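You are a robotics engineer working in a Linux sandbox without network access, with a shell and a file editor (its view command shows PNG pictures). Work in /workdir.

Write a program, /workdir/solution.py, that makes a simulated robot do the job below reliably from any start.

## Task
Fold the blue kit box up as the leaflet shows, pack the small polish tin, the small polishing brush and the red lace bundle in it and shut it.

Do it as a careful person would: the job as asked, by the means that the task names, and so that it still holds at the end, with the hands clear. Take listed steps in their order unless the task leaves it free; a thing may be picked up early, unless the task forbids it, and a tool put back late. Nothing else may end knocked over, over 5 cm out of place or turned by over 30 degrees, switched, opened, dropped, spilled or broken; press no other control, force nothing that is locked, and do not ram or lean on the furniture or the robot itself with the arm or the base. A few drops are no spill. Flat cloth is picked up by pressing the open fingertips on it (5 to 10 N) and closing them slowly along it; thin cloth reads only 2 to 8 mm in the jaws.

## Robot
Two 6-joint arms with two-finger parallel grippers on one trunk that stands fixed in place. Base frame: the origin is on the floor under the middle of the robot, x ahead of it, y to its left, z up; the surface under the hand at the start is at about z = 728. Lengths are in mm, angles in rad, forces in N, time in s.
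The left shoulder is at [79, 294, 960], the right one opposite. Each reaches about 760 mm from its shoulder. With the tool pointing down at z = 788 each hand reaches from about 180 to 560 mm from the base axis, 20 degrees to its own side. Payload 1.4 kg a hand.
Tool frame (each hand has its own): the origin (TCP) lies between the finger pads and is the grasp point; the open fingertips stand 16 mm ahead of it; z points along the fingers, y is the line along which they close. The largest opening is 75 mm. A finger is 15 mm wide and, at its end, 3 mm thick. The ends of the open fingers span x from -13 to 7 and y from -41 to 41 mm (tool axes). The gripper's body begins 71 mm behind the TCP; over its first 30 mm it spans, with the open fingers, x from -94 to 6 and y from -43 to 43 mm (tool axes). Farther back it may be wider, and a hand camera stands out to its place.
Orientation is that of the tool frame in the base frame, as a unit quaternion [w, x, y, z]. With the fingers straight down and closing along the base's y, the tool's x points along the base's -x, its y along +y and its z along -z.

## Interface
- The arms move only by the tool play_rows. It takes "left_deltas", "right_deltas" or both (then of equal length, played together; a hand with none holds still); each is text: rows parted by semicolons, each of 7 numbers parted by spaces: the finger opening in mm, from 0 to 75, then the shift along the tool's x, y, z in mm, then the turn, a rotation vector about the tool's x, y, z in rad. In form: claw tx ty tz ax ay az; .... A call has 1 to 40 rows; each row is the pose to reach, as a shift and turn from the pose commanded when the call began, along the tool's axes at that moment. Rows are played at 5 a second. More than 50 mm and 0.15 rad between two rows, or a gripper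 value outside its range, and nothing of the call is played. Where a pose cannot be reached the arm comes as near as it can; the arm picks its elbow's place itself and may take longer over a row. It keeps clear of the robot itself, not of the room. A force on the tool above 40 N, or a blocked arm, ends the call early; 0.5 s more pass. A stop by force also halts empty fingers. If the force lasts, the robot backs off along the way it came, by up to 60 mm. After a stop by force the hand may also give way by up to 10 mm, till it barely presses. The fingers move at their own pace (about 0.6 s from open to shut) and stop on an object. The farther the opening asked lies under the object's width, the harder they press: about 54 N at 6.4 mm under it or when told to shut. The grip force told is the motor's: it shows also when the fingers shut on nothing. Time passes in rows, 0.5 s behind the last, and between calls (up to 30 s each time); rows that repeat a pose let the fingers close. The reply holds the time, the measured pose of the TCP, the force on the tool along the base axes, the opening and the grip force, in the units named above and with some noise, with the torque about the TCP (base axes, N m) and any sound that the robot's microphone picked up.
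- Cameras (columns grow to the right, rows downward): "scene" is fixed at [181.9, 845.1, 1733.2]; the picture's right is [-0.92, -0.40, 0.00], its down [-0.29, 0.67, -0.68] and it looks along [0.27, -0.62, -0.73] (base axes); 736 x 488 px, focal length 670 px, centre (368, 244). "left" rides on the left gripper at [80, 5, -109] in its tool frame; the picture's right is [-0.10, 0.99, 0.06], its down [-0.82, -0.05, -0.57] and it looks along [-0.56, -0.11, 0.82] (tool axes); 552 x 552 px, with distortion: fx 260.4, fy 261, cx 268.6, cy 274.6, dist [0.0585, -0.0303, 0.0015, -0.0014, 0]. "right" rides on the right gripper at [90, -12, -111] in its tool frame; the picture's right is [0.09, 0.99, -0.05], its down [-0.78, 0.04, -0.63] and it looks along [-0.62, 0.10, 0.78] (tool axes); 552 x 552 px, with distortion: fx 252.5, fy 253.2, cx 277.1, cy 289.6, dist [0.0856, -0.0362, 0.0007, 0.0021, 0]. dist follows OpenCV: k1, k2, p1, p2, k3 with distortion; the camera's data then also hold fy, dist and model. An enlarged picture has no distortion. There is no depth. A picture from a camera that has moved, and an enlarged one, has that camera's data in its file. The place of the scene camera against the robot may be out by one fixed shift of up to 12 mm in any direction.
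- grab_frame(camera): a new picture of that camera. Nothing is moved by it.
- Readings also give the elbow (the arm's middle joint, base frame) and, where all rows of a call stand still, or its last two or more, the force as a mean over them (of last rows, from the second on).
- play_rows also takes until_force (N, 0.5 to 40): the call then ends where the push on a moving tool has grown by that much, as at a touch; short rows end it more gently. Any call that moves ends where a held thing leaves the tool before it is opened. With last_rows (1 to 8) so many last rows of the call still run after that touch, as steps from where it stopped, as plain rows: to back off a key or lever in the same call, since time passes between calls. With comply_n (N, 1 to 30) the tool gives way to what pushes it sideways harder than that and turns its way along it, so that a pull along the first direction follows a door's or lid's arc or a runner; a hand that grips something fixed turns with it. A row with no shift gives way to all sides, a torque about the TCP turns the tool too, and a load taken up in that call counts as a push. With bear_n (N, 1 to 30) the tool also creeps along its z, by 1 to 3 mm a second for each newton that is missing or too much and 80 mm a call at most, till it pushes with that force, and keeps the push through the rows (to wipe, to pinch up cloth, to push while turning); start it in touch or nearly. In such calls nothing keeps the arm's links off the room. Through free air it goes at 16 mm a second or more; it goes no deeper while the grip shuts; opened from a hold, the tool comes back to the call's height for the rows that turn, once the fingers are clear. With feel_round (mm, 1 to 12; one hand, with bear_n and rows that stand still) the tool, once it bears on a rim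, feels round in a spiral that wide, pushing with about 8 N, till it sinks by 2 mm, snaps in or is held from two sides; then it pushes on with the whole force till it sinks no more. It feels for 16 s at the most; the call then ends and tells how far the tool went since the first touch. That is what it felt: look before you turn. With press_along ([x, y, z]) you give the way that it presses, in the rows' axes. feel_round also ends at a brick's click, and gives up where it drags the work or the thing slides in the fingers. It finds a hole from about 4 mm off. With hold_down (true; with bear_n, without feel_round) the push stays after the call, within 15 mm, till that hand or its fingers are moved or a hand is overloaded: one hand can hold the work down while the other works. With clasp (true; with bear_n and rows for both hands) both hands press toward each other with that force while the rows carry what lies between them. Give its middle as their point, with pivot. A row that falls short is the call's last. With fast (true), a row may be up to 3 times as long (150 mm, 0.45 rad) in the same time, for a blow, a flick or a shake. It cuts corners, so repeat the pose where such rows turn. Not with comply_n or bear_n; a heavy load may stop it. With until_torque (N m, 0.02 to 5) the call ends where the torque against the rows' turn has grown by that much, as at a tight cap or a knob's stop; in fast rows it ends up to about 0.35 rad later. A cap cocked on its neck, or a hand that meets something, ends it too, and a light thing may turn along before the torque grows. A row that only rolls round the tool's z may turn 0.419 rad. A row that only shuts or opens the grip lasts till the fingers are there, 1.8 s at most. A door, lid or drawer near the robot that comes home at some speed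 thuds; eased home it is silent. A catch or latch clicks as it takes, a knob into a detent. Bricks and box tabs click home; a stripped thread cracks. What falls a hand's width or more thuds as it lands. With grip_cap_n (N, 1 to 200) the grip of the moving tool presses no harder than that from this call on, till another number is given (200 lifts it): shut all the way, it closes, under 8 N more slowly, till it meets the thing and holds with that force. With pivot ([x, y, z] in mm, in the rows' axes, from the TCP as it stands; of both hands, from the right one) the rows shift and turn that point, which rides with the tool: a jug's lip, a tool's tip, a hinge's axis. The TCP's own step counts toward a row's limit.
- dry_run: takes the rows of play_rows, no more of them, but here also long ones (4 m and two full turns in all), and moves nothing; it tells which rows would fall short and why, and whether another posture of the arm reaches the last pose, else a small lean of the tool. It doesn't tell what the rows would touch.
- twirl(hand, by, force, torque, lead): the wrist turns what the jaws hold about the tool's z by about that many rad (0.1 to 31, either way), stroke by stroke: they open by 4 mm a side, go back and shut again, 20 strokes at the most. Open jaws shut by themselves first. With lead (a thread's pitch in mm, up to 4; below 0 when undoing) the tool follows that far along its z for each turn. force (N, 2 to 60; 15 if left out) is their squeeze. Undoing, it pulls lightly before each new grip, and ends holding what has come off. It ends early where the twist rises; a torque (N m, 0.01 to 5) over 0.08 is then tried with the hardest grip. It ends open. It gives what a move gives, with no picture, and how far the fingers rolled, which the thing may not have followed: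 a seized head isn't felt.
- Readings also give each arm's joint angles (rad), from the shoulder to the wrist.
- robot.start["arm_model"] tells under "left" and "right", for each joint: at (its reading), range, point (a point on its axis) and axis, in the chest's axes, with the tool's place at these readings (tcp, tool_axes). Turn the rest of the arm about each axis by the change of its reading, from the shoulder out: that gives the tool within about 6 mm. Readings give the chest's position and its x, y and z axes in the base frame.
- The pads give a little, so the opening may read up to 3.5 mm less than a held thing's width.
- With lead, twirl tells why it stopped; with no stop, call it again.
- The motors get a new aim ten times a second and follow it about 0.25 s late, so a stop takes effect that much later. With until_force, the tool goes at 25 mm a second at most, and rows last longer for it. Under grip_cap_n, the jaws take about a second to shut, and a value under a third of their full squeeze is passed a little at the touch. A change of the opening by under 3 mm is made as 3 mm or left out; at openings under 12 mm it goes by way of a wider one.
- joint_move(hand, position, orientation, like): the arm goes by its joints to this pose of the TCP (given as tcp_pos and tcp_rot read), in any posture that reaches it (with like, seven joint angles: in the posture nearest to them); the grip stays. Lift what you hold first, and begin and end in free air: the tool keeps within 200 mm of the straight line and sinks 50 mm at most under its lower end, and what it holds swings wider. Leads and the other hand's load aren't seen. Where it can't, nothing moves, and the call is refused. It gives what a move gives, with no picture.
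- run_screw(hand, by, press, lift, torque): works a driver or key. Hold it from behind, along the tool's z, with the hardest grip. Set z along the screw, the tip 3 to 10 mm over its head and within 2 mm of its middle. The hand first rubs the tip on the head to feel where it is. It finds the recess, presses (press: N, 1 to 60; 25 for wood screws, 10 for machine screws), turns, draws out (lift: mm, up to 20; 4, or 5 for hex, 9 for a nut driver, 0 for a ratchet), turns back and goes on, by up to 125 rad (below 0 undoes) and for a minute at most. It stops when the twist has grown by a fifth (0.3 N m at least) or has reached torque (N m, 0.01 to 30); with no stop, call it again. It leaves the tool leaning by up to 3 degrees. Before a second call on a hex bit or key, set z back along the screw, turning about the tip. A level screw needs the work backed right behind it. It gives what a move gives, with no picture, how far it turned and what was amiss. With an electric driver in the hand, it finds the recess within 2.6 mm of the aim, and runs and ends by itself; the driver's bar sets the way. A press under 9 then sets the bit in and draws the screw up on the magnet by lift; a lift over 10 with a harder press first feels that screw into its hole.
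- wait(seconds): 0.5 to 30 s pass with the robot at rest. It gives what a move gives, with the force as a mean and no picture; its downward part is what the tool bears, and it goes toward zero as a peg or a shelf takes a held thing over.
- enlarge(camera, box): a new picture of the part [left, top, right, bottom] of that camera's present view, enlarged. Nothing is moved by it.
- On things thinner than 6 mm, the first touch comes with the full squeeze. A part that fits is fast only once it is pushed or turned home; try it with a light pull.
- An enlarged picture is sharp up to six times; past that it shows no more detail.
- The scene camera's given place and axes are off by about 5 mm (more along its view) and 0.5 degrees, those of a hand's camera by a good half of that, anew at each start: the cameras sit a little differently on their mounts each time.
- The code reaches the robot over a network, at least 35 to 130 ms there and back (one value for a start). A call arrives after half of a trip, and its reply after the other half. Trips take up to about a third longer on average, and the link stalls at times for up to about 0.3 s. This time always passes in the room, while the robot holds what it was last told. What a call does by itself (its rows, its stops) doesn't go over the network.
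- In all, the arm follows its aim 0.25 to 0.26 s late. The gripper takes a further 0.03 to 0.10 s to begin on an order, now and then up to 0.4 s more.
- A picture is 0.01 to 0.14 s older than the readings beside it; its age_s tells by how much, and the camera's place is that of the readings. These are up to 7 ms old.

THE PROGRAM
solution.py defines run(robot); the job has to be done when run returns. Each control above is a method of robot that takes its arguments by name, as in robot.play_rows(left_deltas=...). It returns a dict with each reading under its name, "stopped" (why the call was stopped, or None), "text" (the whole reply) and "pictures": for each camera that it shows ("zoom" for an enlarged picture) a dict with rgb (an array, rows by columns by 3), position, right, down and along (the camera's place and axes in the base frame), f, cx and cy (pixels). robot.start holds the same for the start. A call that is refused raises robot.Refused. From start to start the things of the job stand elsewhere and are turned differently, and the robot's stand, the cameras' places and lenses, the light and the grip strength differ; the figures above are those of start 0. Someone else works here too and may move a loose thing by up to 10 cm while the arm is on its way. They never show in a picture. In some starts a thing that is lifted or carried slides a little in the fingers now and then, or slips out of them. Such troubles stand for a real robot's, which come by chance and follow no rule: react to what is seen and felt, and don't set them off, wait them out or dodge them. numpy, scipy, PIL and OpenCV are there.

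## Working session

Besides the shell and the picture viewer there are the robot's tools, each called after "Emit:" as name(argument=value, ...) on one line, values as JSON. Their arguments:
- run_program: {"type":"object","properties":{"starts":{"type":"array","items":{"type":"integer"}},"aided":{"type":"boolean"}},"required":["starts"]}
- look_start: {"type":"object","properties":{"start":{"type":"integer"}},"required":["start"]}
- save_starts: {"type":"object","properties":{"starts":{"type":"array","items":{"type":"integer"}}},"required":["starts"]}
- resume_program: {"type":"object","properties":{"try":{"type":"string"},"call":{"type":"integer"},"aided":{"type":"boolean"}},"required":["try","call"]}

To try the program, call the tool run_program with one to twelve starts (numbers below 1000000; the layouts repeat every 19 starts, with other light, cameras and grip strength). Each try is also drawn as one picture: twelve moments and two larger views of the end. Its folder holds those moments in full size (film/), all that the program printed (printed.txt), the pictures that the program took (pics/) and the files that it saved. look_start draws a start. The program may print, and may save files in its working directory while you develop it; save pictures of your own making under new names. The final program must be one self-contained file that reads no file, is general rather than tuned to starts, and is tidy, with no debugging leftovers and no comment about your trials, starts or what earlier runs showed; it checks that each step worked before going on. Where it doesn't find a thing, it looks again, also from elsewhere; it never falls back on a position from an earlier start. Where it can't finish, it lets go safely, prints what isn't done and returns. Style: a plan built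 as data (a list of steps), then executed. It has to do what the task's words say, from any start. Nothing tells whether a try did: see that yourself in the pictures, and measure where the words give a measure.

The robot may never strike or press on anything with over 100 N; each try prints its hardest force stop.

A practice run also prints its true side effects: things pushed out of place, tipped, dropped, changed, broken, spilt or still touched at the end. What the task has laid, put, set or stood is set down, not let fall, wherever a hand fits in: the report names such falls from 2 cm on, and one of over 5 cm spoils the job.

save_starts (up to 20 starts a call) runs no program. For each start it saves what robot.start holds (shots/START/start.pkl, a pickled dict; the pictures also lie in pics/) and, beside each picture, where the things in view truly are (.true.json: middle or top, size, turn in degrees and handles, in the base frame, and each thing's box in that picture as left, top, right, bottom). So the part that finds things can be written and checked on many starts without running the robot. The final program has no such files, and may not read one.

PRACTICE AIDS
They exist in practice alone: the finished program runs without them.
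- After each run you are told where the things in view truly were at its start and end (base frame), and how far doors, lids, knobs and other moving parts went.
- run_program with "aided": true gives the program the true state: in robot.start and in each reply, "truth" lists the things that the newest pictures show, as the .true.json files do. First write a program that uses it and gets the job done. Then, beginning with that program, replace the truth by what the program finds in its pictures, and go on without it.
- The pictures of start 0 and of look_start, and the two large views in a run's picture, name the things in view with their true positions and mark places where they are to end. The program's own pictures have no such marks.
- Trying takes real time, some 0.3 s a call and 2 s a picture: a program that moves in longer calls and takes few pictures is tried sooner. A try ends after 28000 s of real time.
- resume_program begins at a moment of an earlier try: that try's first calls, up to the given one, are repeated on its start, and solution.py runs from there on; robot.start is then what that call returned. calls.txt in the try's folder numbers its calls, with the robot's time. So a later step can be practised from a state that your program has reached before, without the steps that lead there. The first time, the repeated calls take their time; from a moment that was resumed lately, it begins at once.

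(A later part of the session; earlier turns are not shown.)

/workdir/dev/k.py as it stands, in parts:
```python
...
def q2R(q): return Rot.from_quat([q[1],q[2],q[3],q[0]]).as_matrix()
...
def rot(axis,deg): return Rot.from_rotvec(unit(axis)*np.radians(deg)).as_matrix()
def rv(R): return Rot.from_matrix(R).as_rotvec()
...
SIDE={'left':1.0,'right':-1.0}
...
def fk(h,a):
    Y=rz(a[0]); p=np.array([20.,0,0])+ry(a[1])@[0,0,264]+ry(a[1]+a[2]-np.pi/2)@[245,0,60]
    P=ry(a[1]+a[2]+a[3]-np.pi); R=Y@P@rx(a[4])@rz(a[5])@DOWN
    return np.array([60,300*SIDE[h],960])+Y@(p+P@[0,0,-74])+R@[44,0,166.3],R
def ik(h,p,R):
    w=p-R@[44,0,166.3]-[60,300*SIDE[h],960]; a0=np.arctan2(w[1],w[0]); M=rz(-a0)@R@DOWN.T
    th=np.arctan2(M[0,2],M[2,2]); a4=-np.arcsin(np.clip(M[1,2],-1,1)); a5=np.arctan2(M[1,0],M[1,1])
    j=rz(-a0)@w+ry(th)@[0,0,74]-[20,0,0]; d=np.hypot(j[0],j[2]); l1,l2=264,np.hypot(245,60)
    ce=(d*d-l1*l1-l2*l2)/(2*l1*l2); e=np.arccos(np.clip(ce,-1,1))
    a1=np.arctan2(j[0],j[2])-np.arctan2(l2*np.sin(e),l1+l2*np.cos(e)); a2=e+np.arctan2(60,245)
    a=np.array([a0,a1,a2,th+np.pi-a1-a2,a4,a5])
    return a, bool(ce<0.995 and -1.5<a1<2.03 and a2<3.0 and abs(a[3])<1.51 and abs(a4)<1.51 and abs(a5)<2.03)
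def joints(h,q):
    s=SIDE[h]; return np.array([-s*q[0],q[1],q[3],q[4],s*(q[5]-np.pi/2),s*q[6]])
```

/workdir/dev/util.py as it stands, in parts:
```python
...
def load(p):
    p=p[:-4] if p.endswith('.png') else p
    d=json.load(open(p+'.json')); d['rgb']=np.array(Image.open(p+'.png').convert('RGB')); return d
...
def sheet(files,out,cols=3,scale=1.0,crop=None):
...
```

Emit:
run_program(starts=[17,6], aided=true)

```text
start 17: the program ran to its end; ended at 473 s after 357 calls; force stops 0; side effects: none; picture: runs/005_start17/film.png
truly, at the start (base frame, mm): blue kit box middle [291.0, 3.0, 740.0], turned -94.0 degrees; small polish tin middle [393.0, 216.0, 748.0], turned -102.0 degrees; blue kit box inside top [293.0, 3.0, 742.0], turned -94.0 degrees; small polishing brush middle [534.0, 199.0, 750.0], turned 52.0 degrees; red lace bundle middle [316.0, -231.0, 748.0], turned 26.0 degrees; blue kit box left back ear middle [387.0, 116.0, 740.0], turned to 0.0 degrees (shut 90.0, open 0.0); blue kit box left side middle [299.0, 122.0, 740.0], turned to 0.0 degrees (shut 90.0, open 0.0); blue kit box right side middle [283.0, -116.0, 740.0], turned to 0.0 degrees (shut 90.0, open 0.0); blue kit box right back ear middle [372.0, -121.0, 740.0], turned to 0.0 degrees (shut 90.0, open 0.0); blue kit box left lid wing middle [474.0, 100.0, 740.0], turned to 0.0 degrees (shut 90.0, open 0.0); blue kit box left front ear middle [207.0, 128.0, 740.0], turned to -0.0 degrees (shut 90.0, open 0.0); blue kit box right front ear middle [192.0, -110.0, 740.0], turned to -0.0 degrees (shut 90.0, open 0.0); blue kit box back wall middle [380.0, -3.0, 740.0], turned to -0.0 degrees (shut 90.0, open 0.0); blue kit box right lid wing middle [460.0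, -117.0, 740.0], turned to 0.0 degrees (shut 90.0, open 0.0); blue kit box front wall middle [202.0, 9.0, 740.0], turned to -0.0 degrees (shut 90.0, open 0.0); blue kit box wall top middle [176.0, 10.0, 740.0], turned to -0.0 degrees (shut 90.0, open 0.0)
truly, at the end (base frame, mm): blue kit box middle [291.0, 3.0, 740.0], turned -94.0 degrees; small polish tin middle [393.0, 216.0, 748.0], turned -102.0 degrees; blue kit box inside top [293.0, 3.0, 742.0], turned -94.0 degrees; small polishing brush middle [534.0, 199.0, 750.0], turned 52.0 degrees; red lace bundle middle [316.0, -231.0, 748.0], turned 26.0 degrees; shaped foam pad middle [334.0, -423.0, 744.0], turned -38.0 degrees; small white sole middle [420.0, -567.0, 744.0], turned -14.0 degrees; red lock pin middle [251.0, -618.0, 748.0], turned -72.0 degrees; blue kit box right back ear middle [372.0, -121.0, 740.0], turned to 0.0 degrees (shut 90.0, open 0.0); blue kit box right side middle [283.0, -116.0, 740.0], turned to 0.0 degrees (shut 90.0, open 0.0); blue kit box left side middle [299.0, 122.0, 740.0], turned to 0.0 degrees (shut 90.0, open 0.0); blue kit box left front ear middle [207.0, 128.0, 740.0], turned to -0.0 degrees (shut 90.0, open 0.0); blue kit box left back ear middle [387.0, 116.0, 740.0], turned to 0.0 degrees (shut 90.0, open 0.0); blue kit box right front ear middle [192.0, -110.0, 740.0], turned to -0.0 degrees (shut 90.0, open 0.0); blue kit box right lid wing middle [460.0, -117.0, 740.0], turned to 0.0 degrees (shut 90.0, open 0.0); blue kit box left lid wing middle [474.0, 100.0, 740.0], turned to 0.0 degrees (shut 90.0, open 0.0)
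truly, parts that move: blue kit box left back ear turns from 90 (shut) to 0 (open) degrees: 0 at the start, 0 to 0 on the way, 0 at the end; blue kit box left side turns from 90 (shut) to 0 (open) degrees: 0 at the start, 0 to 0 on the way, 0 at the end; blue kit box right side turns from 90 (shut) to 0 (open) degrees: 0 at the start, 0 to 0 on the way, 0 at the end; blue kit box right back ear turns from 90 (shut) to 0 (open) degrees: 0 at the start, 0 to 0 on the way, 0 at the end; blue kit box left lid wing turns from 90 (shut) to 0 (open) degrees: 0 at the start, 0 to 0 on the way, 0 at the end; blue kit box left front ear turns from 90 (shut) to 0 (open) degrees: -0 at the start, -0 to -0 on the way, -0 at the end; blue kit box right front ear turns from 90 (shut) to 0 (open) degrees: -0 at the start, -0 to -0 on the way, -0 at the end; blue kit box back wall turns from 90 (shut) to 0 (open) degrees: -0 at the start, -0 to -0 on the way, -0 at the end
 left cmd [300. 400. 980.] err [ 5.4  0.9 -0.3] rerr [ 0.6 -0.6  2.3] F [4.0, 1.3, 1.2] op 75.0 None
 right cmd [ 300. -400.  980.] err [ 4.3 -0.5 -1.2] rerr [-0.3  0.  -2.5] F [4.4, -1.1, 2.5] op 75.0 None

start 6: the program ran to its end; ended at 499 s after 356 calls; force stops 0; side effects: none; picture: runs/005_start6/film.png
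truly, at the start (base frame, mm): blue kit box middle [394.0, 36.0, 741.0], turned -90.0 degrees; small polish tin middle [453.0, 265.0, 749.0], turned 18.0 degrees; blue kit box inside top [396.0, 36.0, 742.0], turned -90.0 degrees; small polishing brush middle [353.0, 343.0, 750.0], turned 163.0 degrees; red lace bundle middle [319.0, -270.0, 748.0], turned -14.0 degrees; blue kit box right front ear middle [302.0, -83.0, 741.0], turned to -0.0 degrees (shut 90.0, open 0.0); blue kit box wall top middle [279.0, 37.0, 741.0], turned to -0.0 degrees (shut 90.0, open 0.0); blue kit box inner wall middle [254.0, 37.0, 741.0], turned to 0.0 degrees (shut 90.0, open 0.0); blue kit box front wall middle [305.0, 36.0, 741.0], turned to -0.0 degrees (shut 90.0, open 0.0); blue kit box left front ear middle [303.0, 155.0, 741.0], turned to -0.0 degrees (shut 90.0, open 0.0); blue kit box right side middle [393.0, -83.0, 741.0], turned to 0.0 degrees (shut 90.0, open 0.0); blue kit box left side middle [395.0, 155.0, 741.0], turned to 0.0 degrees (shut 90.0, open 0.0); blue kit box left back ear middle [484.0, 154.0, 741.0], turned to 0.0 degrees (shut 90.0, open 0.0); blue kit box right back ear middle [482.0, -84.0, 741.0], turned to 0.0 degrees (shut 90.0, open 0.0); blue kit box back wall middle [483.0, 35.0, 741.0], turned to -0.0 degrees (shut 90.0, open 0.0); blue kit box left lid wing middle [571.0, 143.0, 741.0], turned to 0.0 degrees (shut 90.0, open 0.0)
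truly, at the end (base frame, mm): blue kit box middle [394.0, 36.0, 741.0], turned -90.0 degrees; small polish tin middle [453.0, 265.0, 749.0], turned 18.0 degrees; blue kit box inside top [396.0, 36.0, 742.0], turned -90.0 degrees; red lace bundle middle [319.0, -270.0, 748.0], turned -14.0 degrees; red lock pin middle [261.0, -484.0, 748.0], turned -137.0 degrees; shaped foam pad middle [396.0, -389.0, 744.0], turned 15.0 degrees; small white sole middle [404.0, -480.0, 744.0], turned 8.0 degrees; cross beam middle [318.0, -676.0, 755.0], turned -89.0 degrees; blue kit box left front ear middle [303.0, 155.0, 741.0], turned to -0.0 degrees (shut 90.0, open 0.0); blue kit box left side middle [395.0, 155.0, 741.0], turned to 0.0 degrees (shut 90.0, open 0.0); blue kit box right front ear middle [302.0, -83.0, 741.0], turned to -0.0 degrees (shut 90.0, open 0.0); blue kit box right side middle [393.0, -83.0, 741.0], turned to 0.0 degrees (shut 90.0, open 0.0); blue kit box left back ear middle [484.0, 154.0, 741.0], turned to 0.0 degrees (shut 90.0, open 0.0); blue kit box right back ear middle [482.0, -84.0, 741.0], turned to 0.0 degrees (shut 90.0, open 0.0); blue kit box wall top middle [279.0, 37.0, 741.0], turned to -0.0 degrees (shut 90.0, open 0.0); blue kit box front wall middle [305.0, 36.0, 741.0], turned to -0.0 degrees (shut 90.0, open 0.0)
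truly, parts that move: blue kit box right front ear turns from 90 (shut) to 0 (open) degrees: -0 at the start, -0 to -0 on the way, -0 at the end; blue kit box wall top turns from 90 (shut) to 0 (open) degrees: -0 at the start, -0 to -0 on the way, -0 at the end; blue kit box inner wall turns from 90 (shut) to 0 (open) degrees: 0 at the start, 0 to 0 on the way, 0 at the end; blue kit box front wall turns from 90 (shut) to 0 (open) degrees: -0 at the start, -0 to -0 on the way, -0 at the end; blue kit box left front ear turns from 90 (shut) to 0 (open) degrees: -0 at the start, -0 to -0 on the way, -0 at the end; blue kit box right side turns from 90 (shut) to 0 (open) degrees: 0 at the start, 0 to 0 on the way, 0 at the end; blue kit box left side turns from 90 (shut) to 0 (open) degrees: 0 at the start, 0 to 0 on the way, 0 at the end; blue kit box left back ear turns from 90 (shut) to 0 (open) degrees: 0 at the start, 0 to 0 on the way, 0 at the end
 left cmd [300. 400. 980.] err [ 0.7 -0.6 -0.2] rerr [ 0.8 -0.8  2.4] F [-4.6, -1.1, -2.2] op 74.9 None
 right cmd [ 300. -400.  980.] err [ 4.8 -1.3 -1.7] rerr [-0.8 -0.1 -2.2] F [4.4, -0.4, 1.5] op 74.9 None
```

```bash
cd /workdir/dev; python3 -c "import matplotlib; print(matplotlib.__version__)"; cat > t2.py <<'EOF'
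from k import *
import cv2
from PIL import Image
np.set_printoptions(precision=1)
img=np.full((4*220,6*240,3),255,np.uint8)
for ri,(run,h) in enumerate([(r,h) for r in ('005_start17','005_start6') for h in SIDE]):
    log=[e for e in pickle.load(open(f'../runs/{run}/log.pkl','rb')) if e['h']==h]
    C=np.array([ik(h,*e['cmd'][:2])[0] for e in log]); M=np.array([joints(h,e['r'][h+'_joint angles']) for e in log]); w=np.array(['wait' in e for e in log])
    want=C[1:]-M[:-1]; err=(C-M)[1:]
    print(run,h,'wait drift',np.abs((M[1:]-M[:-1])[w[1:]]).mean(0)*1e3)
    print('  pos',[ '%.1f+-%.1f'%(np.median(err[(want[:,j]>0)&(M[1:,j]-M[:-1,j]>0.004),j])*1e3,np.std(err[(want[:,j]>0)&(M[1:,j]-M[:-1,j]>0.004),j])*1e3) for j in range(6)])
    print('  neg',[ '%.1f+-%.1f'%(np.median(err[(want[:,j]<0)&(M[1:,j]-M[:-1,j]<-0.004),j])*1e3,np.std(err[(want[:,j]<0)&(M[1:,j]-M[:-1,j]<-0.004),j])*1e3) for j in range(6)])
    for j in range(6):
        ox,oy=j*240+120,ri*220+110
        cv2.line(img,(ox-110,oy),(ox+110,oy),(0,0,0)); cv2.line(img,(ox,oy-100),(ox,oy+100),(0,0,0))
        for v in (-.03,-.02,-.01,.01,.02,.03): cv2.line(img,(ox-110,oy+int(v*2500)),(ox+110,oy+int(v*2500)),(220,220,220))
        for a,b,ww in zip(want[:,j],err[:,j],w[1:]):
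            if not ww: cv2.circle(img,(int(ox+np.clip(a*1200,-110,110)),int(oy-np.clip(b*2500,-105,105))),2,(200,0,0),-1)
Image.fromarray(img).save('/tmp/a.png')
EOF
python3 t2.py
```

```text
005_start17 left wait drift [0.  0.1 0.5 1.3 1.2 0.6]
  pos ['5.9+-3.3', '30.0+-12.5', '-0.8+-13.3', '33.3+-16.6', '9.9+-6.9', '12.2+-9.2']
  neg ['-5.3+-2.7', '-16.2+-8.2', '-35.6+-21.3', '-4.6+-17.5', '-21.8+-9.5', '-12.2+-9.4']
005_start17 right wait drift [0.5 0.4 1.  3.1 2.  2.1]
  pos ['7.2+-9.7', '18.3+-29.8', '25.9+-40.0', '15.2+-15.4', '10.0+-14.9', '15.5+-11.0']
  neg ['-3.8+-4.0', '-27.1+-36.3', '-17.4+-36.1', '-26.2+-18.5', '-18.8+-17.2', '-10.6+-13.1']
005_start6 left wait drift [0.1 1.8 1.2 5.2 1.  0.9]
  pos ['5.1+-6.8', '24.9+-22.0', '10.9+-28.4', '19.6+-27.5', '15.4+-9.1', '12.8+-19.8']
  neg ['-5.5+-8.5', '-30.0+-14.1', '-18.6+-54.4', '-12.4+-32.1', '-13.4+-11.4', '-9.6+-19.1']
005_start6 right wait drift [0.4 1.5 1.3 4.  1.4 1.1]
  pos ['5.2+-5.5', '75.8+-41.9', '-73.4+-18.5', '106.6+-30.6', '-2.6+-6.6', '27.2+-9.7']
  neg ['-2.9+-5.5', '-1.9+-13.9', '-120.6+-67.2', '72.5+-23.7', '-28.2+-9.8', '0.6+-9.6']Traceback (most recent call last):
  File "<string>", line 1, in <module>
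    import matplotlib; print(matplotlib.__version__)
    ^^^^^^^^^^^^^^^^^
ModuleNotFoundError: No module named 'matplotlib'
```

View /tmp/a.png

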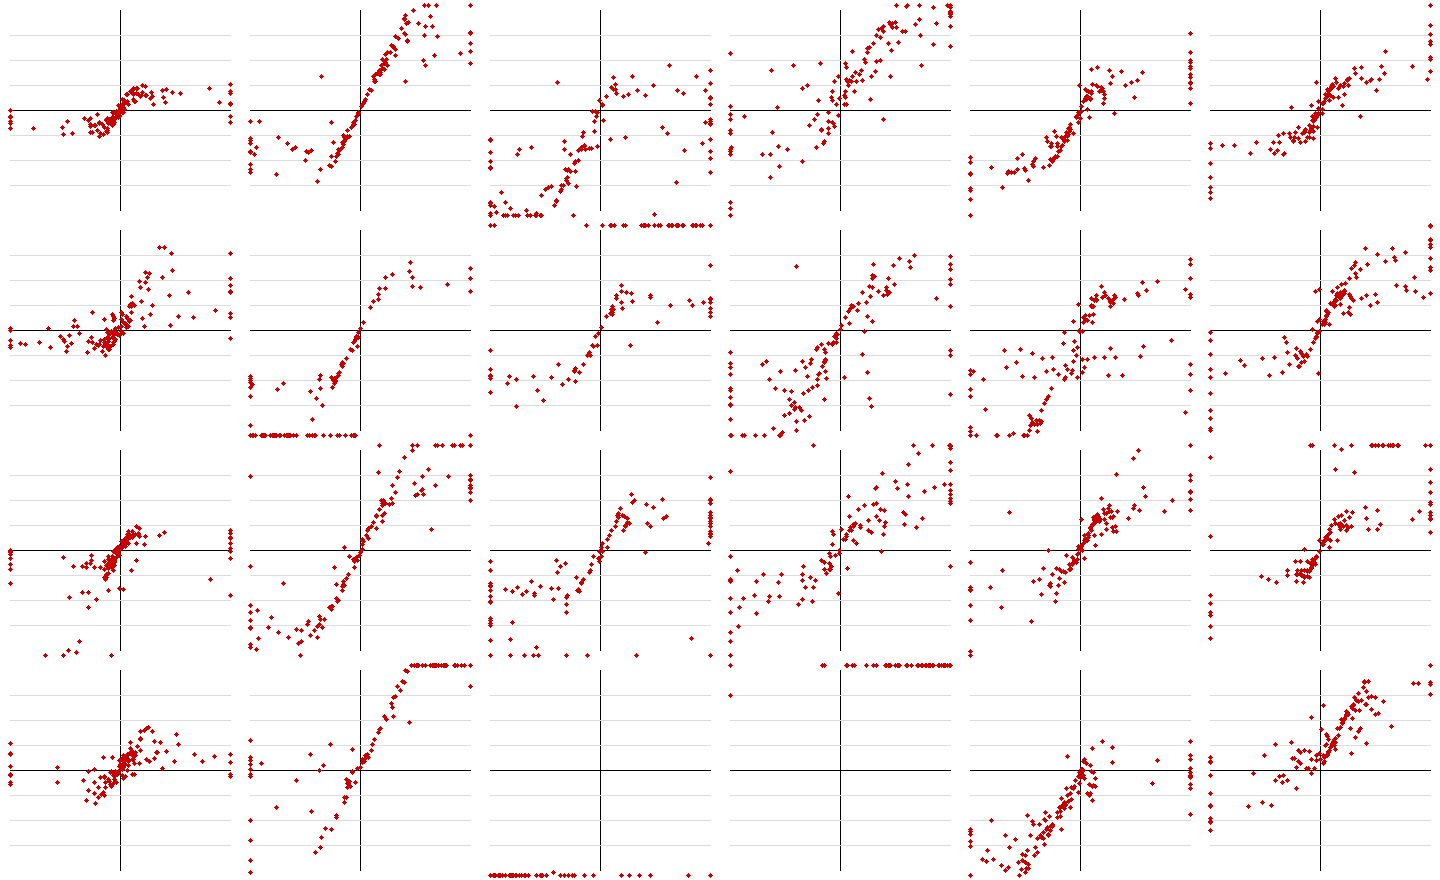

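```bash
cd /workdir/dev; cat > t3.py <<'EOF'
from k import *
for run,h in [('005_start6','right'),('005_start17','left')]:
    log=[e for e in pickle.load(open(f'../runs/{run}/log.pkl','rb')) if e['h']==h]
    for i,e in enumerate(log):
        r=e['r']; ex=[l for l in r['text'].split('\n') if not l.startswith(('left_','right_','chest','clock')) and 'allow a turn' not in l]
        if ex: print(i,ex)
    E=np.array([np.array(e['r'][h+'_tcp_pos'])-e['cmd'][0] for e in log]); print(np.round(E.reshape(-1,7,3).mean(1).T))
    E=np.array([np.degrees(rv(q2R(e['r'][h+'_tcp_rot'])@e['cmd'][1].T)) for e in log]); print(E.reshape(-1,7,3).mean(1).T)
EOF
python3 t3.py
```

```text
2 ["right hand out of reach, approached as far as the arm can: row 1 (row 1: the arm can't take that pose from this posture; short by 4.0 mm and 0.017 rad)"]
4 ["right hand out of reach, approached as far as the arm can: row 1 (row 1: the arm can't take that pose from this posture; short by 4.0 mm and 0.035 rad)"]
[[ -1.  -8.  -2.  -7.  -6.  -5.  -8.  -5. -11.  -4.  -9.  -6.  -6.  -6.  -7.  -7.  -8.  -7.  -5.  -8. -10.  -6.]
 [ -4.  -3.  -3.  -6.   1.  -3.  -1.  -4.  -2.  -3.  -4.  -3.  -0.  -0.   3.  -4.  -2.  -2.  -0.  -4.  -3.  -1.]
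 [ -2. -11.   5. -19.   4.  -9.  -6.   5. -17.  -1. -18.  -0.   2.  -3.  -4. -18.  -9. -12. -14. -10. -15.  -2.]]
[[ 0.6  0.8  2.5  1.   2.8  1.2  2.   2.7  0.7  2.1  1.4  2.6  2.6  2.2  3.   0.3  2.   1.9  1.6  1.8  0.9  2.4]
 [-0.5  0.1 -1.4  1.  -0.2 -0.5 -0.7 -0.6  1.4 -1.4  0.9 -0.5 -0.4 -1.  -0.6  0.3  0.1  0.3 -0.4  0.5  0.6 -1.3]
 [-1.1  0.1 -0.7 -0.8  0.  -0.5  0.2 -0.6  0.1 -1.4  0.2 -1.1  0.  -0.3 -0.1 -0.4 -0.2 -0.5 -0.1 -0.9 -0.2 -0.3]]
[[-1.  0. -0. -0. -3. -3.  0.  0.  4. -3. -1.  1. -2. -1. -2. -3. -1. -1. -1.  1.  0. -2.]
 [ 2.  3.  1. -1.  2.  0.  1.  3. -1.  5.  1.  2.  3.  1.  3.  2.  2.  7.  5.  4.  5.  0.]
 [ 4. -0. -2. -1. -9. -5.  0. -2.  8. -2.  2. -0. -6. -2. -7. -5.  5. -8. -6.  0. -8.  2.]]
[[ 0.3  0.6  0.6  0.3  0.6  0.6 -0.6  1.2 -0.9  0.9 -0.6  0.6  0.2 -0.   0.2 -0.1 -0.5  1.3  0.7 -0.2  0.7 -0.7]
 [-0.6  0.3  0.2 -0.3  1.3  0.5 -0.3  0.2 -1.3 -0.3 -0.4 -1.7  0.4 -1.1  0.   0.1 -1.5  0.2  0.  -1.  -0.4 -0.7]
 [ 0.5 -0.3  0.7 -0.3  0.3 -0.2  0.1  0.   0.2  0.5 -0.6 -0.2  0.1 -0.4  0.7  0.1  0.1  0.3 -0.   0.3 -0.2 -0.3]]
```

```bash
cd /workdir/dev; cat > t3.py <<'EOF'
from k import *
def jac(h,a):
    p,R=fk(h,a); J=np.zeros((6,6))
    for i in range(6):
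        b=a.copy(); b[i]+=1e-5; q,S=fk(h,b); J[:3,i]=(q-p)/1e-5/1000; J[3:,i]=rv(S@R.T)/1e-5
    return J
for run,h in [('005_start17','left'),('005_start17','right'),('005_start6','left'),('005_start6','right')]:
    log=[e for e in pickle.load(open(f'../runs/{run}/log.pkl','rb')) if e['h']==h]
    for i,e in enumerate(log):
        r=e['r']; ex=[l for l in r['text'].split('\n') if not l.startswith(('left_','right_','chest','clock')) and 'allow a turn' not in l]
        if ex: print(run,h,i,ex[0][-60:],np.round(ik(h,*e['cmd'][:2])[0],2).tolist(),np.round(joints(h,r[h+'_joint angles']),2).tolist())
run,h='005_start17','left'
log=[e for e in pickle.load(open(f'../runs/{run}/log.pkl','rb')) if e['h']==h]
C=np.array([ik(h,*e['cmd'][:2])[0] for e in log]); M=np.array([joints(h,e['r'][h+'_joint angles']) for e in log])
T=np.array([-jac(h,m).T@np.r_[e['r'].get(h+'_mean force',e['r'][h+'_force']),e['r'][h+'_wrist_torque']] for m,e in zip(M,log)])
for j in range(6):
    A=np.c_[(C-M)[:,j],np.ones(len(M))]; x=np.linalg.lstsq(A,T[:,j],rcond=None)[0]; print(j,np.round(x,2).tolist(),np.std(A@x-T[:,j]).round(3))
for i in range(1,36): print(i,'w' if 'wait' in log[i] else ' ',np.round(M[i,1:4],2).tolist(),'dC',np.round((C[i]-C[i-1])*1e3).astype(int),'dM',np.round((M[i]-M[i-1])*1e3).astype(int),'E',np.round((C[i]-M[i])*1e3).astype(int))
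EOF
python3 t3.py
```

```text
005_start17 right 78 rm would meet the robot's body; short by 4.0 mm and 0.0 rad) [0.82, 0.06, 2.72, -0.43, 0.01, -0.07] [0.82, 0.1, 2.69, -0.46, 0.03, -0.05]
005_start17 right 79  would meet the robot's body; short by 4.0 mm and 0.017 rad) [0.84, 0.0, 2.77, -0.44, -0.02, -0.04] [0.82, 0.1, 2.7, -0.45, 0.03, -0.05]
005_start6 left 120 ke that pose from this posture; short by 3.0 mm and 0.0 rad) [-0.47, 1.31, 0.24, 1.51, -0.14, -0.07] [-0.47, 1.26, 0.29, 1.44, -0.14, -0.08]
005_start6 left 121 ke that pose from this posture; short by 4.0 mm and 0.0 rad) [-0.47, 1.31, 0.24, 1.48, -0.13, -0.08] [-0.47, 1.28, 0.28, 1.48, -0.14, -0.08]
005_start6 left 123  that pose from this posture; short by 5.0 mm and 0.017 rad) [-0.48, 1.3, 0.24, 1.46, -0.16, -0.01] [-0.47, 1.29, 0.25, 1.46, -0.15, -0.06]
005_start6 right 2  that pose from this posture; short by 4.0 mm and 0.017 rad) [0.7, 1.32, 0.24, 1.2, 0.28, 0.24] [0.69, 1.25, 0.36, 1.14, 0.29, 0.24]
005_start6 right 4  that pose from this posture; short by 4.0 mm and 0.035 rad) [0.7, 1.32, 0.24, 1.24, 0.3, 0.28] [0.7, 1.25, 0.36, 1.14, 0.3, 0.26]
0 [37.81, 0.04] 0.404
1 [-10.85, -0.17] 0.565
2 [33.93, 0.37] 1.364
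3 [-24.36, 0.09] 1.034
4 [1.52, -0.01] 0.18
5 [5.12, -0.01] 0.114
1   [0.55, 1.8, 0.67] dC [ 2  2 -7  2 -6 -1] dM [  0   2 -17  -1  -4 -10] E [  1  19 -13  -5 -15 -12]
2   [0.55, 1.79, 0.67] dC [  2  11 -12   9 -10  -1] dM [  2   8  -7  -2 -10  -4] E [  1  22 -18   6 -14  -9]
3   [0.56, 1.79, 0.67] dC [  3  -3   3 -11   2  -3] dM [ 1  2 -4  0  0  0] E [  3  16 -10  -5 -13 -12]
4   [0.56, 1.78, 0.67] dC [  6  11 -17  22 -11 -17] dM [  2   2  -3   2  -9 -12] E [  7  25 -24  14 -14 -17]
5   [0.56, 1.78, 0.68] dC [-13  -8  24 -15  12  24] dM [-5  3 -4  1  0 -2] E [-1 14  4 -2 -3  8]
6 w [0.56, 1.78, 0.68] dC [0 0 0 0 0 0] dM [0 0 0 0 0 0] E [-1 14  4 -2 -3  8]
7   [0.36, 1.97, 0.67] dC [-198 -235  178   13  545 1600] dM [-192 -197  187   -3  520 1564] E [ -7 -24  -6  14  23  44]
8   [0.27, 2.06, 0.62] dC [  0 -94 112 -79  -7  10] dM [ -2 -96  96 -47   9  39] E [ -6 -22  11 -18   7  14]
9   [0.22, 2.13, 0.58] dC [ 56 -38  59 -38 -18 -20] dM [ 44 -47  63 -47  -2   1] E [  7 -13   7  -9  -9  -7]
10   [0.31, 2.02, 0.57] dC [ -27  121 -127   -6  -19   23] dM [ -14   89 -103   -7  -17    7] E [ -6  19 -17  -8 -11  10]
11   [0.31, 2.01, 0.57] dC [  3   4 -13  13  -4  -3] dM [  0   5 -14   0  -4  -1] E [ -4  18 -16   5 -11   8]
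12   [0.31, 2.01, 0.57] dC [ -6 -15  27 -18   2   1] dM [-4  0 -2  0  0  3] E [ -5   3  13 -14  -9   6]
13 w [0.31, 2.01, 0.57] dC [0 0 0 0 0 0] dM [0 0 0 0 0 0] E [ -5   3  13 -14  -9   6]
14   [0.48, 1.78, 0.52] dC [  41  179 -252  -25 -768 -908] dM [  28  164 -227  -56 -745 -871] E [  8  19 -12  18 -32 -31]
15   [0.54, 1.66, 0.61] dC [ -32   65 -125   99   42  -22] dM [ -21   61 -120   91   -7  -40] E [ -3  22 -17  25  16 -13]
16   [0.57, 1.62, 0.64] dC [ -4  30 -40  17 -27   7] dM [ -3  33 -42  29   2  -4] E [ -4  20 -15  13 -12  -3]
17   [0.57, 1.77, 0.54] dC [  43  -43  167 -125  -62  -39] dM [ 30  -1 150 -94 -51 -26] E [  8 -23   2 -18 -23 -16]
18   [0.53, 1.85, 0.47] dC [-33 -47  86 -72  38  -9] dM [-18 -44  80 -75  -2 -14] E [ -7 -26   8 -15  17 -11]
19   [0.52, 1.87, 0.45] dC [ 81  13  23  -6 -71 -60] dM [ 66  -2  23 -17 -29 -57] E [  8 -11   8  -4 -25 -14]
20 w [0.52, 1.87, 0.45] dC [0 0 0 0 0 0] dM [ 0  0  0  0 -9 -7] E [  8 -11   8  -4 -16  -7]
21   [0.77, 1.42, 0.9] dC [ -56  282 -481  492  672 1215] dM [ -41  248 -450  455  637 1174] E [ -7  23 -23  33  19  34]
22   [0.81, 1.37, 0.92] dC [ 18  38 -44  -8 -39   5] dM [  5  40 -51  21  -9  28] E [  6  22 -16   4 -11  11]
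23   [0.81, 1.41, 0.89] dC [  8 -40  74 -62   0  12] dM [  5  -1  40 -31   0  11] E [  9 -17  18 -27 -11  12]
24   [0.81, 1.43, 0.86] dC [ 35   6   6 -24 -49 -47] dM [ 37   0  18 -37 -35 -19] E [  7 -11   6 -15 -25 -16]
25   [0.81, 1.43, 0.85] dC [ 2  6 -9 14 -2 -1] dM [  1   0   0  -5 -14  -6] E [  8  -5  -3   5 -13 -12]
26   [0.81, 1.43, 0.86] dC [  8  -7  14  14   4 -28] dM [  9   0   3   7  -1 -26] E [  6 -12   8  12  -8 -13]
27 w [0.81, 1.43, 0.86] dC [0 0 0 0 0 0] dM [0 0 2 0 0 0] E [  6 -12   6  12  -8 -13]
28   [0.52, 1.86, 0.31] dC [-276 -307  439 -594  422 -715] dM [-267 -294  429 -545  394 -693] E [ -3 -25  16 -37  20 -35]
29   [0.52, 1.87, 0.29] dC [-4  5 -2 -7  5  1] dM [  0  -1   7 -28   9 -24] E [ -6 -19   6 -16  16 -10]
30   [0.52, 1.87, 0.28] dC [ 6 -2 -4  7 -9 -2] dM [ 2  0  0 -2  0 -4] E [ -2 -21   2  -7   7  -8]
31   [0.51, 1.88, 0.28] dC [  4 -15  25 -13  -4  -8] dM [ 2 -7 14 -5  0 -3] E [  0 -28  13 -15   3 -13]
32   [0.5, 1.9, 0.27] dC [ 3 -4  6 -1 -2 10] dM [ 0 -9 14 -8  0  0] E [  4 -24   5  -8   1  -3]
33   [0.5, 1.9, 0.27] dC [ -2  10 -20  17   3   6] dM [ 0  0  0 -2  0  0] E [  1 -14 -15  12   5   3]
34 w [0.5, 1.9, 0.27] dC [0 0 0 0 0 0] dM [0 0 0 0 0 0] E [  1 -14 -15  12   5   3]
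35   [0.31, 2.62, -0.52] dC [ 187 -180  737 -846 -272  793] dM [ 178 -189  718 -791 -246  766] E [ 10  -5   4 -43 -21  30]
```

```bash
cd /workdir/dev
cat > vis0.py <<'EOF'
import cv2
T=3.0
def mirror(poly): return [(-x,y) for x,y in reversed(poly)]
def both(half): return half+mirror(half)
WING=[(92.3,118),(98,119.5),(104,123),(110,128.5),(116,136),(129,159),(129,213.5),(92.3,227.5)]
PANELS={
 'base':(None,(0,0),(1,0),both([(96.5,-66.5),(96.5,66.5)])),
 'front wall':('base',(0,-66.5),(-1,0),both([(98,-111.5),(98,-66.5)])),
 'wall top':('front wall',(0,-111.5),(-1,0),both([(94,-118.5),(94,-111.5)])),
 'inner wall':('wall top',(0,-118.5),(-1,0),both([(36,-160.6),(38,-163.6),(68,-163.6),(70,-160.6),(90.3,-160.6),(94,-118.5)])),
 'back wall':('base',(0,66.5),(1,0),both([(96.5,66.5),(96.5,111.5)])),
 'lid':('back wall',(0,111.5),(1,0),both([(92.3,111.5),(92.3,234.5)])),
 'lid flap':('lid',(0,234.5),(1,0),both([(87,234.5),(76,270.8)])),
}
for name,sg in (('right',1),('left',-1)):
    m=(lambda p:p) if sg>0 else mirror
    PANELS[name+' side']=('base',(96.5*sg,0),(0,-sg),m([(96.5,-63.5),(141.5,-63.5),(141.5,63.5),(96.5,63.5)]))
    PANELS[name+' front ear']=(name+' side',(0,-63.2),(-1,0),m([(99.6,-121.3),(129.5,-121.3),(139.7,-102),(139.7,-63.2),(99.6,-63.2)]))
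    PANELS[name+' back ear']=(name+' side',(0,63.2),(1,0),m([(99.6,63.2),(139.7,63.2),(139.7,96),(129.5,115.3),(99.6,115.3)]))
    PANELS[name+' lid wing']=('lid',(92.3*sg,0),(0,-sg),m(WING))
def project(pic,P):
    d=np.asarray(P,float)-np.array(pic['position'])
    z=d@np.array(pic['along']); zz=np.maximum(z,1.0); x=np.clip(d@np.array(pic['right'])/zz,-50,50); y=np.clip(d@np.array(pic['down'])/zz,-50,50)
    if pic.get('dist') is not None:
        k1,k2,p1,p2,k3=pic['dist']; r2=np.minimum(x*x+y*y,2.2); g=1+k1*r2+k2*r2**2+k3*r2**3; on=r2<2.2
        x,y=x*g+on*(2*p1*x*y+p2*(r2+2*x*x)), y*g+on*(p1*(r2+2*y*y)+2*p2*x*y)
    return np.stack([pic['cx']+pic['f']*x-PX,pic['cy']+pic.get('fy',pic['f'])*y-PX],-1)
PX=0.5
def inside(poly,pts):
    poly=np.asarray(poly,float); a=poly; b=np.roll(poly,-1,0); x=pts[:,None,0]; y=pts[:,None,1]
    cr=((a[:,1]>y)!=(b[:,1]>y))&(x<a[:,0]+(y-a[:,1])*(b[:,0]-a[:,0])/np.where(b[:,1]==a[:,1],1,b[:,1]-a[:,1]))
    return cr.sum(1)%2==1
def outline(step=4.0):
    out=[]
    polys=[(n,v[3]) for n,v in PANELS.items()]
    slot=[(35,-61.7),(35,-57.2),(71,-57.2),(71,-61.7)]
    for k,(n,poly) in enumerate(polys+[('base',slot),('base',mirror(slot))]):
        poly=np.array(poly,float)
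        for a,b in zip(poly,np.roll(poly,-1,0)):
            L=np.linalg.norm(b-a); t=(b-a)/L; nrm=np.array([t[1],-t[0]]); m=int(L/step)
            for j in range(m):
                p=a+(b-a)*(j+.5)/m
                if k>=len(polys) or not any(inside(q,np.array([p+nrm*d for d in (1,3,5)])).any() for _,q in polys): out.append((n,p,nrm))
    return out
OUT=outline()
def cardness(rgb):
    f=cv2.GaussianBlur(rgb.astype(np.float32),(0,0),0.8); R,B=f[...,0],f[...,2]
    wood=(R>1.2*B)&(R>40); k=np.median(B[wood]/R[wood]) if wood.sum()>500 else .5
    return B-k*R,np.log((B+6)/(R+6))
def samp(img,uv): return cv2.remap(img,uv[...,0].astype(np.float32),uv[...,1].astype(np.float32),cv2.INTER_LINEAR,borderMode=cv2.BORDER_REPLICATE)
def fit_flat(pic,c,B,pivot,ranges=(30,30,20,12,8,5,3,3),dbg=None):
    m,lr=cardness(pic['rgb']); H,Wd=m.shape
    P0=np.array([[*p,T] for _,p,_ in OUT])@B.T+c; N0=np.array([[*n,0] for _,_,n in OUT])@B.T; T0=np.cross(B[:,2],N0)
    x=np.zeros(6); tr=lambda x,P:(P-pivot)@Rot.from_rotvec(x[3:]).as_matrix().T+pivot+x[:3]
    for rg in ranges:
        uv=project(pic,tr(x,P0)); t=project(pic,tr(x,P0+T0))-uv; o=project(pic,tr(x,P0+N0))-uv
        n=np.stack([t[:,1],-t[:,0]],1); n/=np.linalg.norm(n,axis=1)[:,None]+1e-9; n*=np.sign((n*o).sum(1))[:,None]
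        ok=(uv>3).all(1)&(uv[:,0]<Wd-3)&(uv[:,1]<H-3)
        s=np.arange(-rg-2,rg+2.1,.5); L=uv[:,None]+n[:,None]*s[None,:,None]; v=samp(m,L); l=samp(lr,L)
        g=(v[:,2:-6]-v[:,6:-2])/(v[:,:-8]+10)*(l[:,:-8]>0.4)*(l[:,8:]<0.3)
        if rg>6:
            far=samp(lr,L[:,4:-4]+n[:,None]*6); g=g*(far<-0.1)
        j=np.argmax(g*(1-0.5*(s[4:-4]/rg)**2),1); j=np.clip(j,1,g.shape[1]-2); i=np.arange(len(j)); a,b,d=g[i,j-1],g[i,j],g[i,j+1]
        ok&=b>0.25; off=s[4:-4][j]+.5*np.clip((a-d)/(2*(a-2*b+d)-1e-9),-1,1)
        tgt=uv+n*off[:,None]
        for it in range(4):
            res=lambda x:((project(pic,tr(x,P0[ok]))-tgt[ok])*n[ok]).sum(1)
            r=res(x); J=np.stack([(res(x+e*h)-r)/h for e,h in zip(np.eye(6),[.01]*3+[1e-4]*3)],1)
            sc=max(rg/4,.6); w=1/(1+(r/sc)**2)**2/sc**2*.1
            Pr=np.diag(1/np.array([10,10,10,.07,.07,.07])**2); A=J.T@(J*w[:,None])+Pr
            x=x-np.linalg.solve(A,J.T@(w*r)+Pr@x)
    if dbg is not None:
        im=pic['rgb'].copy()
        for p,k in zip(project(pic,tr(x,P0)),ok): cv2.circle(im,(int(round(p[0])),int(round(p[1]))),1,(0,255,0) if k else (255,0,0),-1)
        dbg.append(im)
    return x,np.sqrt(np.diag(np.linalg.inv(A))),(np.abs(r)<1).sum(),np.median(np.abs(r))
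EOF
cat lib0.py kin0.py vis0.py > k.py; cat > t4.py <<'EOF'
from k import *
from util import sheet
dbg=[];data={}
for run,c,yaw in [('005_start17',[291,3,738.6],-94),('005_start6',[394,36,739.3],-90)]:
  for h in SIDE:
    print(run,h); D=data[run,h]=[]
    for e in pickle.load(open(f'../runs/{run}/log.pkl','rb')):
        if e['h']!=h or 'pic' not in e: continue
        r=e['r2'] if h+'_tcp_pos' in e['r2'] else e['r']
        p=np.array(r[h+'_tcp_pos']); R=q2R(r[h+'_tcp_rot'])
        x,sd,n,med=fit_flat(e['pic'],np.array(c,float),rot([0,0,1],yaw),p,dbg=dbg)
        a=joints(h,r[h+'_joint angles']); D.append((a,x,sd,n))
        if len(D)<12: print(np.round(a,1),'dp',-x[:3],'drot',-np.degrees(x[3:]),'tool',-np.degrees(R.T@x[3:]),'sd',sd[:3],n,round(med,2))
print(e['r'].keys())
pickle.dump(data,open('/tmp/cal.pkl','wb'))
sheet(dbg[::11],'/tmp/a.png',4,0.7)
EOF
python3 t4.py
```

```text
005_start17 left
[-0.6  0.5  1.8  0.7 -0.2 -0.6] dp [ 0.9  8.6 -2.9] drot [ 0.4  2.2 -1.5] tool [2.1 1.4 0.9] sd [0.8 0.3 0.4] 271 0.15
[-0.8  0.4  2.   0.7  0.3  1. ] dp [-0.8  7.5 -5.5] drot [ 0.9  3.6 -2.9] tool [-0.7  3.1  3.5] sd [0.4 1.  0.8] 206 0.13
[-0.7  0.5  1.8  0.5 -0.5  0.1] dp [ 0.7  8.3 -5.2] drot [ 1.   1.6 -2. ] tool [0.6 2.6 0.7] sd [1.4 1.7 1.5] 133 0.14
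[-0.7  0.8  1.4  0.9  0.1  1.2] dp [ 0.6  6.3 -3.2] drot [ 0.1  2.7 -2.5] tool [-1.1  2.4  2.5] sd [0.4 1.2 0.2] 188 0.17
[-0.9  0.5  1.9  0.3  0.4  0.5] dp [  0.1  11.5 -11.2] drot [ 2.6  3.6 -1.7] tool [0.  3.9 2.6] sd [1.1 1.3 0.4] 189 0.22
[-0.7  0.3  2.6 -0.5  0.2  1.2] dp [ -2.6   7.5 -15. ] drot [ 3.5  2.8 -3.2] tool [-3.1  2.8  3.6] sd [0.3 0.7 0.4] 199 0.16
[-0.5  0.1  2.3  0.2 -0.3  0.1] dp [ 3.   4.6 -4.2] drot [ 0.3  1.3 -1.5] tool [0.8 1.7 0.7] sd [0.5 0.3 1. ] 254 0.14
[-0.6  0.2  2.5  0.  -0.3  0.3] dp [-4.4 10.9 -7.3] drot [ 2.   2.7 -2.8] tool [-0.2  4.1  1.5] sd [0.6 0.3 1.2] 233 0.15
[-0.8  1.2  0.6  1.2 -0.2 -0.4] dp [ 3.8  8.  -5.9] drot [ 0.7  1.1 -0.9] tool [0.9 1.2 0.6] sd [2.  2.3 0.6] 140 0.16
[-0.8  0.6  1.6  0.6 -0.3 -0.4] dp [7.9 3.8 2.9] drot [ 0.7  0.2 -1. ] tool [0.4 0.8 0.8] sd [2.9 3.2 1.5] 135 0.14
[-0.7  0.6  1.8  0.3  0.1  0.3] dp [-1.9  7.5 -8.5] drot [ 1.8  2.9 -3.3] tool [1.1 3.4 3.2] sd [0.9 0.9 0.6] 172 0.22
005_start17 right
[ 0.8  1.1  0.7  1.3  0.  -0.6] dp [ 1.5  1.4 -1.9] drot [ 0.3  0.3 -0.9] tool [-0.3  0.1  1. ] sd [1.  1.8 1.7] 163 0.18
[ 1.   0.3  2.3  0.2 -0.4 -0.1] dp [-6.3 -1.4 -4.1] drot [-0.2  1.7 -0.7] tool [-0.8  1.6  0.6] sd [0.4 0.3 0.8] 236 0.23
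[ 0.8  0.5  1.6  0.7 -0.1 -1. ] dp [1.5 1.9 0.8] drot [ 0.5  0.  -0. ] tool [-0.5  0.1  0.1] sd [1.  1.9 0.5] 190 0.23
[0.6 0.4 2.2 0.1 0.3 0.3] dp [-5.   0.5  1.3] drot [-0.   0.9 -1.3] tool [0.  0.3 1.5] sd [0.4 0.2 0.4] 229 0.18
[ 0.4  0.6  1.5  0.8  0.4 -0.9] dp [1.3 0.4 2. ] drot [ 0.7 -0.7  0.3] tool [-0.9 -0.1 -0.6] sd [1.  2.5 1.1] 167 0.18
[ 0.8  0.6  2.   0.   0.3 -0.8] dp [-0.  -0.6  2. ] drot [ 0.   0.5 -0.1] tool [-0.   0.3  0.4] sd [0.3 0.9 0.9] 117 0.22
[ 0.8  0.4  2.2 -0.1 -0.2 -0.6] dp [-1.2  1.8  0.2] drot [ 0.3  1.1 -0.4] tool [-0.   0.9  0.7] sd [1.  1.6 0.4] 174 0.26
[ 0.7  0.4  2.   0.4 -0.   0.2] dp [-3.5  3.6 -0.3] drot [ 1.   0.1 -1.3] tool [-0.3 -0.6  1.5] sd [0.4 0.2 0.5] 213 0.23
[ 0.9  0.2  2.1  0.4 -0.3 -0.6] dp [-0.3  3.8  0.3] drot [0.7 0.7 0.6] tool [-1.   0.6 -0.1] sd [0.4 0.8 0.7] 222 0.24
[ 0.9  0.4  2.   0.1  0.2 -0. ] dp [-2.9 -1.3  0.3] drot [-0.1  0.3 -1. ] tool [0.5 0.1 0.9] sd [1.4 1.8 1.4] 141 0.22
[ 0.7  0.3  2.4 -0.4 -0.  -1. ] dp [-2.3  0.2  2.4] drot [-0.1  0.4  1.4] tool [-0.3  1.2 -0.9] sd [1.  1.9 0.6] 151 0.23
005_start6 left
[-0.7  0.9  1.1  1.3  0.1 -0.4] dp [ 3.6 -2.3 -2. ] drot [-0.5 -1.9 -2.5] tool [-1.9 -1.3  2.2] sd [0.5 0.5 0.4] 296 0.24
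[-0.9  0.9  1.   1.   0.2 -0.3] dp [ 1.5 -3.6  0.5] drot [ 0.5 -1.8 -2.6] tool [-1.6 -0.9  2.6] sd [0.7 1.1 0.9] 179 0.22
[-0.5  0.9  0.8  1.2  0.2  0.3] dp [-0.5 -1.5  2.3] drot [ 0.6 -2.  -2.7] tool [-0.5 -2.3  2.5] sd [1.2 1.9 1.5] 173 0.26
[-0.9  0.8  1.4  0.9  0.2 -0.6] dp [ 2.2 -2.7 -0.1] drot [ 0.6 -1.9 -2.2] tool [-2.  -0.1  2.2] sd [0.5 1.1 0.5] 199 0.24
[-0.9  0.5  1.9  0.1  0.1  0.2] dp [-0.5  1.1  0.8] drot [ 1.5 -3.  -1.9] tool [-1.4 -1.4  3.3] sd [0.3 0.8 0.5] 175 0.24
[-0.6  0.8  1.4  0.5  0.4  0.3] dp [-2.2 -1.3  4.4] drot [ 1.5 -2.  -2. ] tool [-0.5 -2.   2.5] sd [0.7 1.5 0.5] 148 0.23
[-0.3  1.   1.   0.7 -0.6  0.5] dp [-3.5  1.1 -1.4] drot [ 0.9 -4.1 -1.9] tool [-0.2 -2.2  4.1] sd [1.1 2.4 0.6] 121 0.23
[-0.5  1.   0.8  1.   0.2  0.6] dp [-1.6 -0.   0.8] drot [ 1.1 -1.9 -2.5] tool [ 0.1 -2.   2.7] sd [0.8 1.5 0.5] 155 0.25
[-0.6  0.6  1.8  0.5  0.2 -0.5] dp [-0.3  0.1  3.6] drot [ 1.1 -1.7 -2.1] tool [-1.7 -0.6  2.3] sd [0.5 0.3 0.7] 254 0.24
[-0.8  0.8  1.1  0.9  0.3 -0.5] dp [ 1.1 -1.7  2.7] drot [ 1.2 -2.  -1.9] tool [-1.9 -0.5  2.3] sd [1.7 1.6 0.8] 180 0.23
[-0.6  0.7  1.8 -0.1 -0.1  1.2] dp [-6.  -0.2  2.1] drot [ 1.6 -3.6 -1.7] tool [ 1.1 -1.9  3.7] sd [2.3 1.6 2.3] 120 0.21
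005_start6 right
[0.7 1.2 0.6 1.  0.3 0.2] dp [3.9 0.8 0.1] drot [-0.7 -2.4 -0.2] tool [ 2.1 -0.7 -1.1] sd [2.3 2.  0.6] 150 0.25
[ 0.8  0.7  1.9 -0.1  0.2  0.1] dp [ 3.4 -1.7  1.9] drot [-0.9 -1.9 -0. ] tool [ 1.6 -0.3 -1.3] sd [0.2 1.1 0.7] 168 0.26
[0.8 0.9 1.  0.7 0.2 0. ] dp [5.3 0.9 0.2] drot [-0.9 -2.4 -0.1] tool [ 2.1 -0.7 -1.2] sd [1.2 1.8 0.7] 151 0.26
[0.4 0.7 1.5 0.4 0.5 0.5] dp [3.  1.3 1.2] drot [-1.3 -1.7 -0.3] tool [ 1.8  0.2 -1.2] sd [0.9 0.5 0.9] 186 0.25
[ 1.   0.8  1.3  0.4 -0.4  0.1] dp [1.8 1.1 4.3] drot [-0.2 -2.   0.4] tool [ 1.5 -1.1 -0.9] sd [0.4 1.3 0.9] 144 0.21
[ 0.8  0.9  1.3  0.9 -0.3  0.1] dp [5.1 2.2 2.5] drot [-0.6 -2.3  1.1] tool [ 2.  -1.3 -1. ] sd [0.4 0.6 0.6] 216 0.27
[ 0.6  0.6  1.7  0.4  0.1 -1. ] dp [-0.6 -1.6 -0.9] drot [-1.6 -1.7  0.7] tool [ 0.6 -1.8 -1.6] sd [0.4 1.1 0.7] 176 0.25
[ 0.8  0.8  1.2  0.6 -0.1  0.4] dp [1.6 0.9 3.9] drot [-0.3 -2.1 -0.2] tool [ 2.  -0.6 -0.6] sd [1.7 1.5 0.9] 165 0.24
[ 0.7  0.7  1.8  0.1 -0.1 -0.6] dp [-0.2 -0.8  1.5] drot [-1.3 -1.6  0.6] tool [ 0.9 -1.3 -1.5] sd [0.2 0.6 0.3] 170 0.2
[0.8 0.8 1.2 0.9 0.2 0.4] dp [5.3 2.  0.6] drot [-0.3 -2.5  0.3] tool [ 2.3 -0.4 -1. ] sd [0.6 1.4 0.5] 210 0.23
[ 0.4  0.6  1.6  0.5  0.3 -0.7] dp [ 0.3 -0.6 -2. ] drot [-1.7 -1.5  0.7] tool [ 1.1 -1.4 -1.6] sd [1.7 1.  1.8] 176 0.25
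dict_keys(['stopped', 'text', 'clock', 'left_tcp_pos', 'left_tcp_rot', 'left_force', 'left_mean force', 'left_wrist_torque', 'left_opening', 'left_grip_force', 'left_joint angles', 'left_elbow', 'right_tcp_pos', 'right_tcp_rot', 'right_force', 'right_mean force', 'right_wrist_torque', 'right_opening', 'right_grip_force', 'right_joint angles', 'right_elbow', 'chest position', 'chest axes', 'truth'])
```

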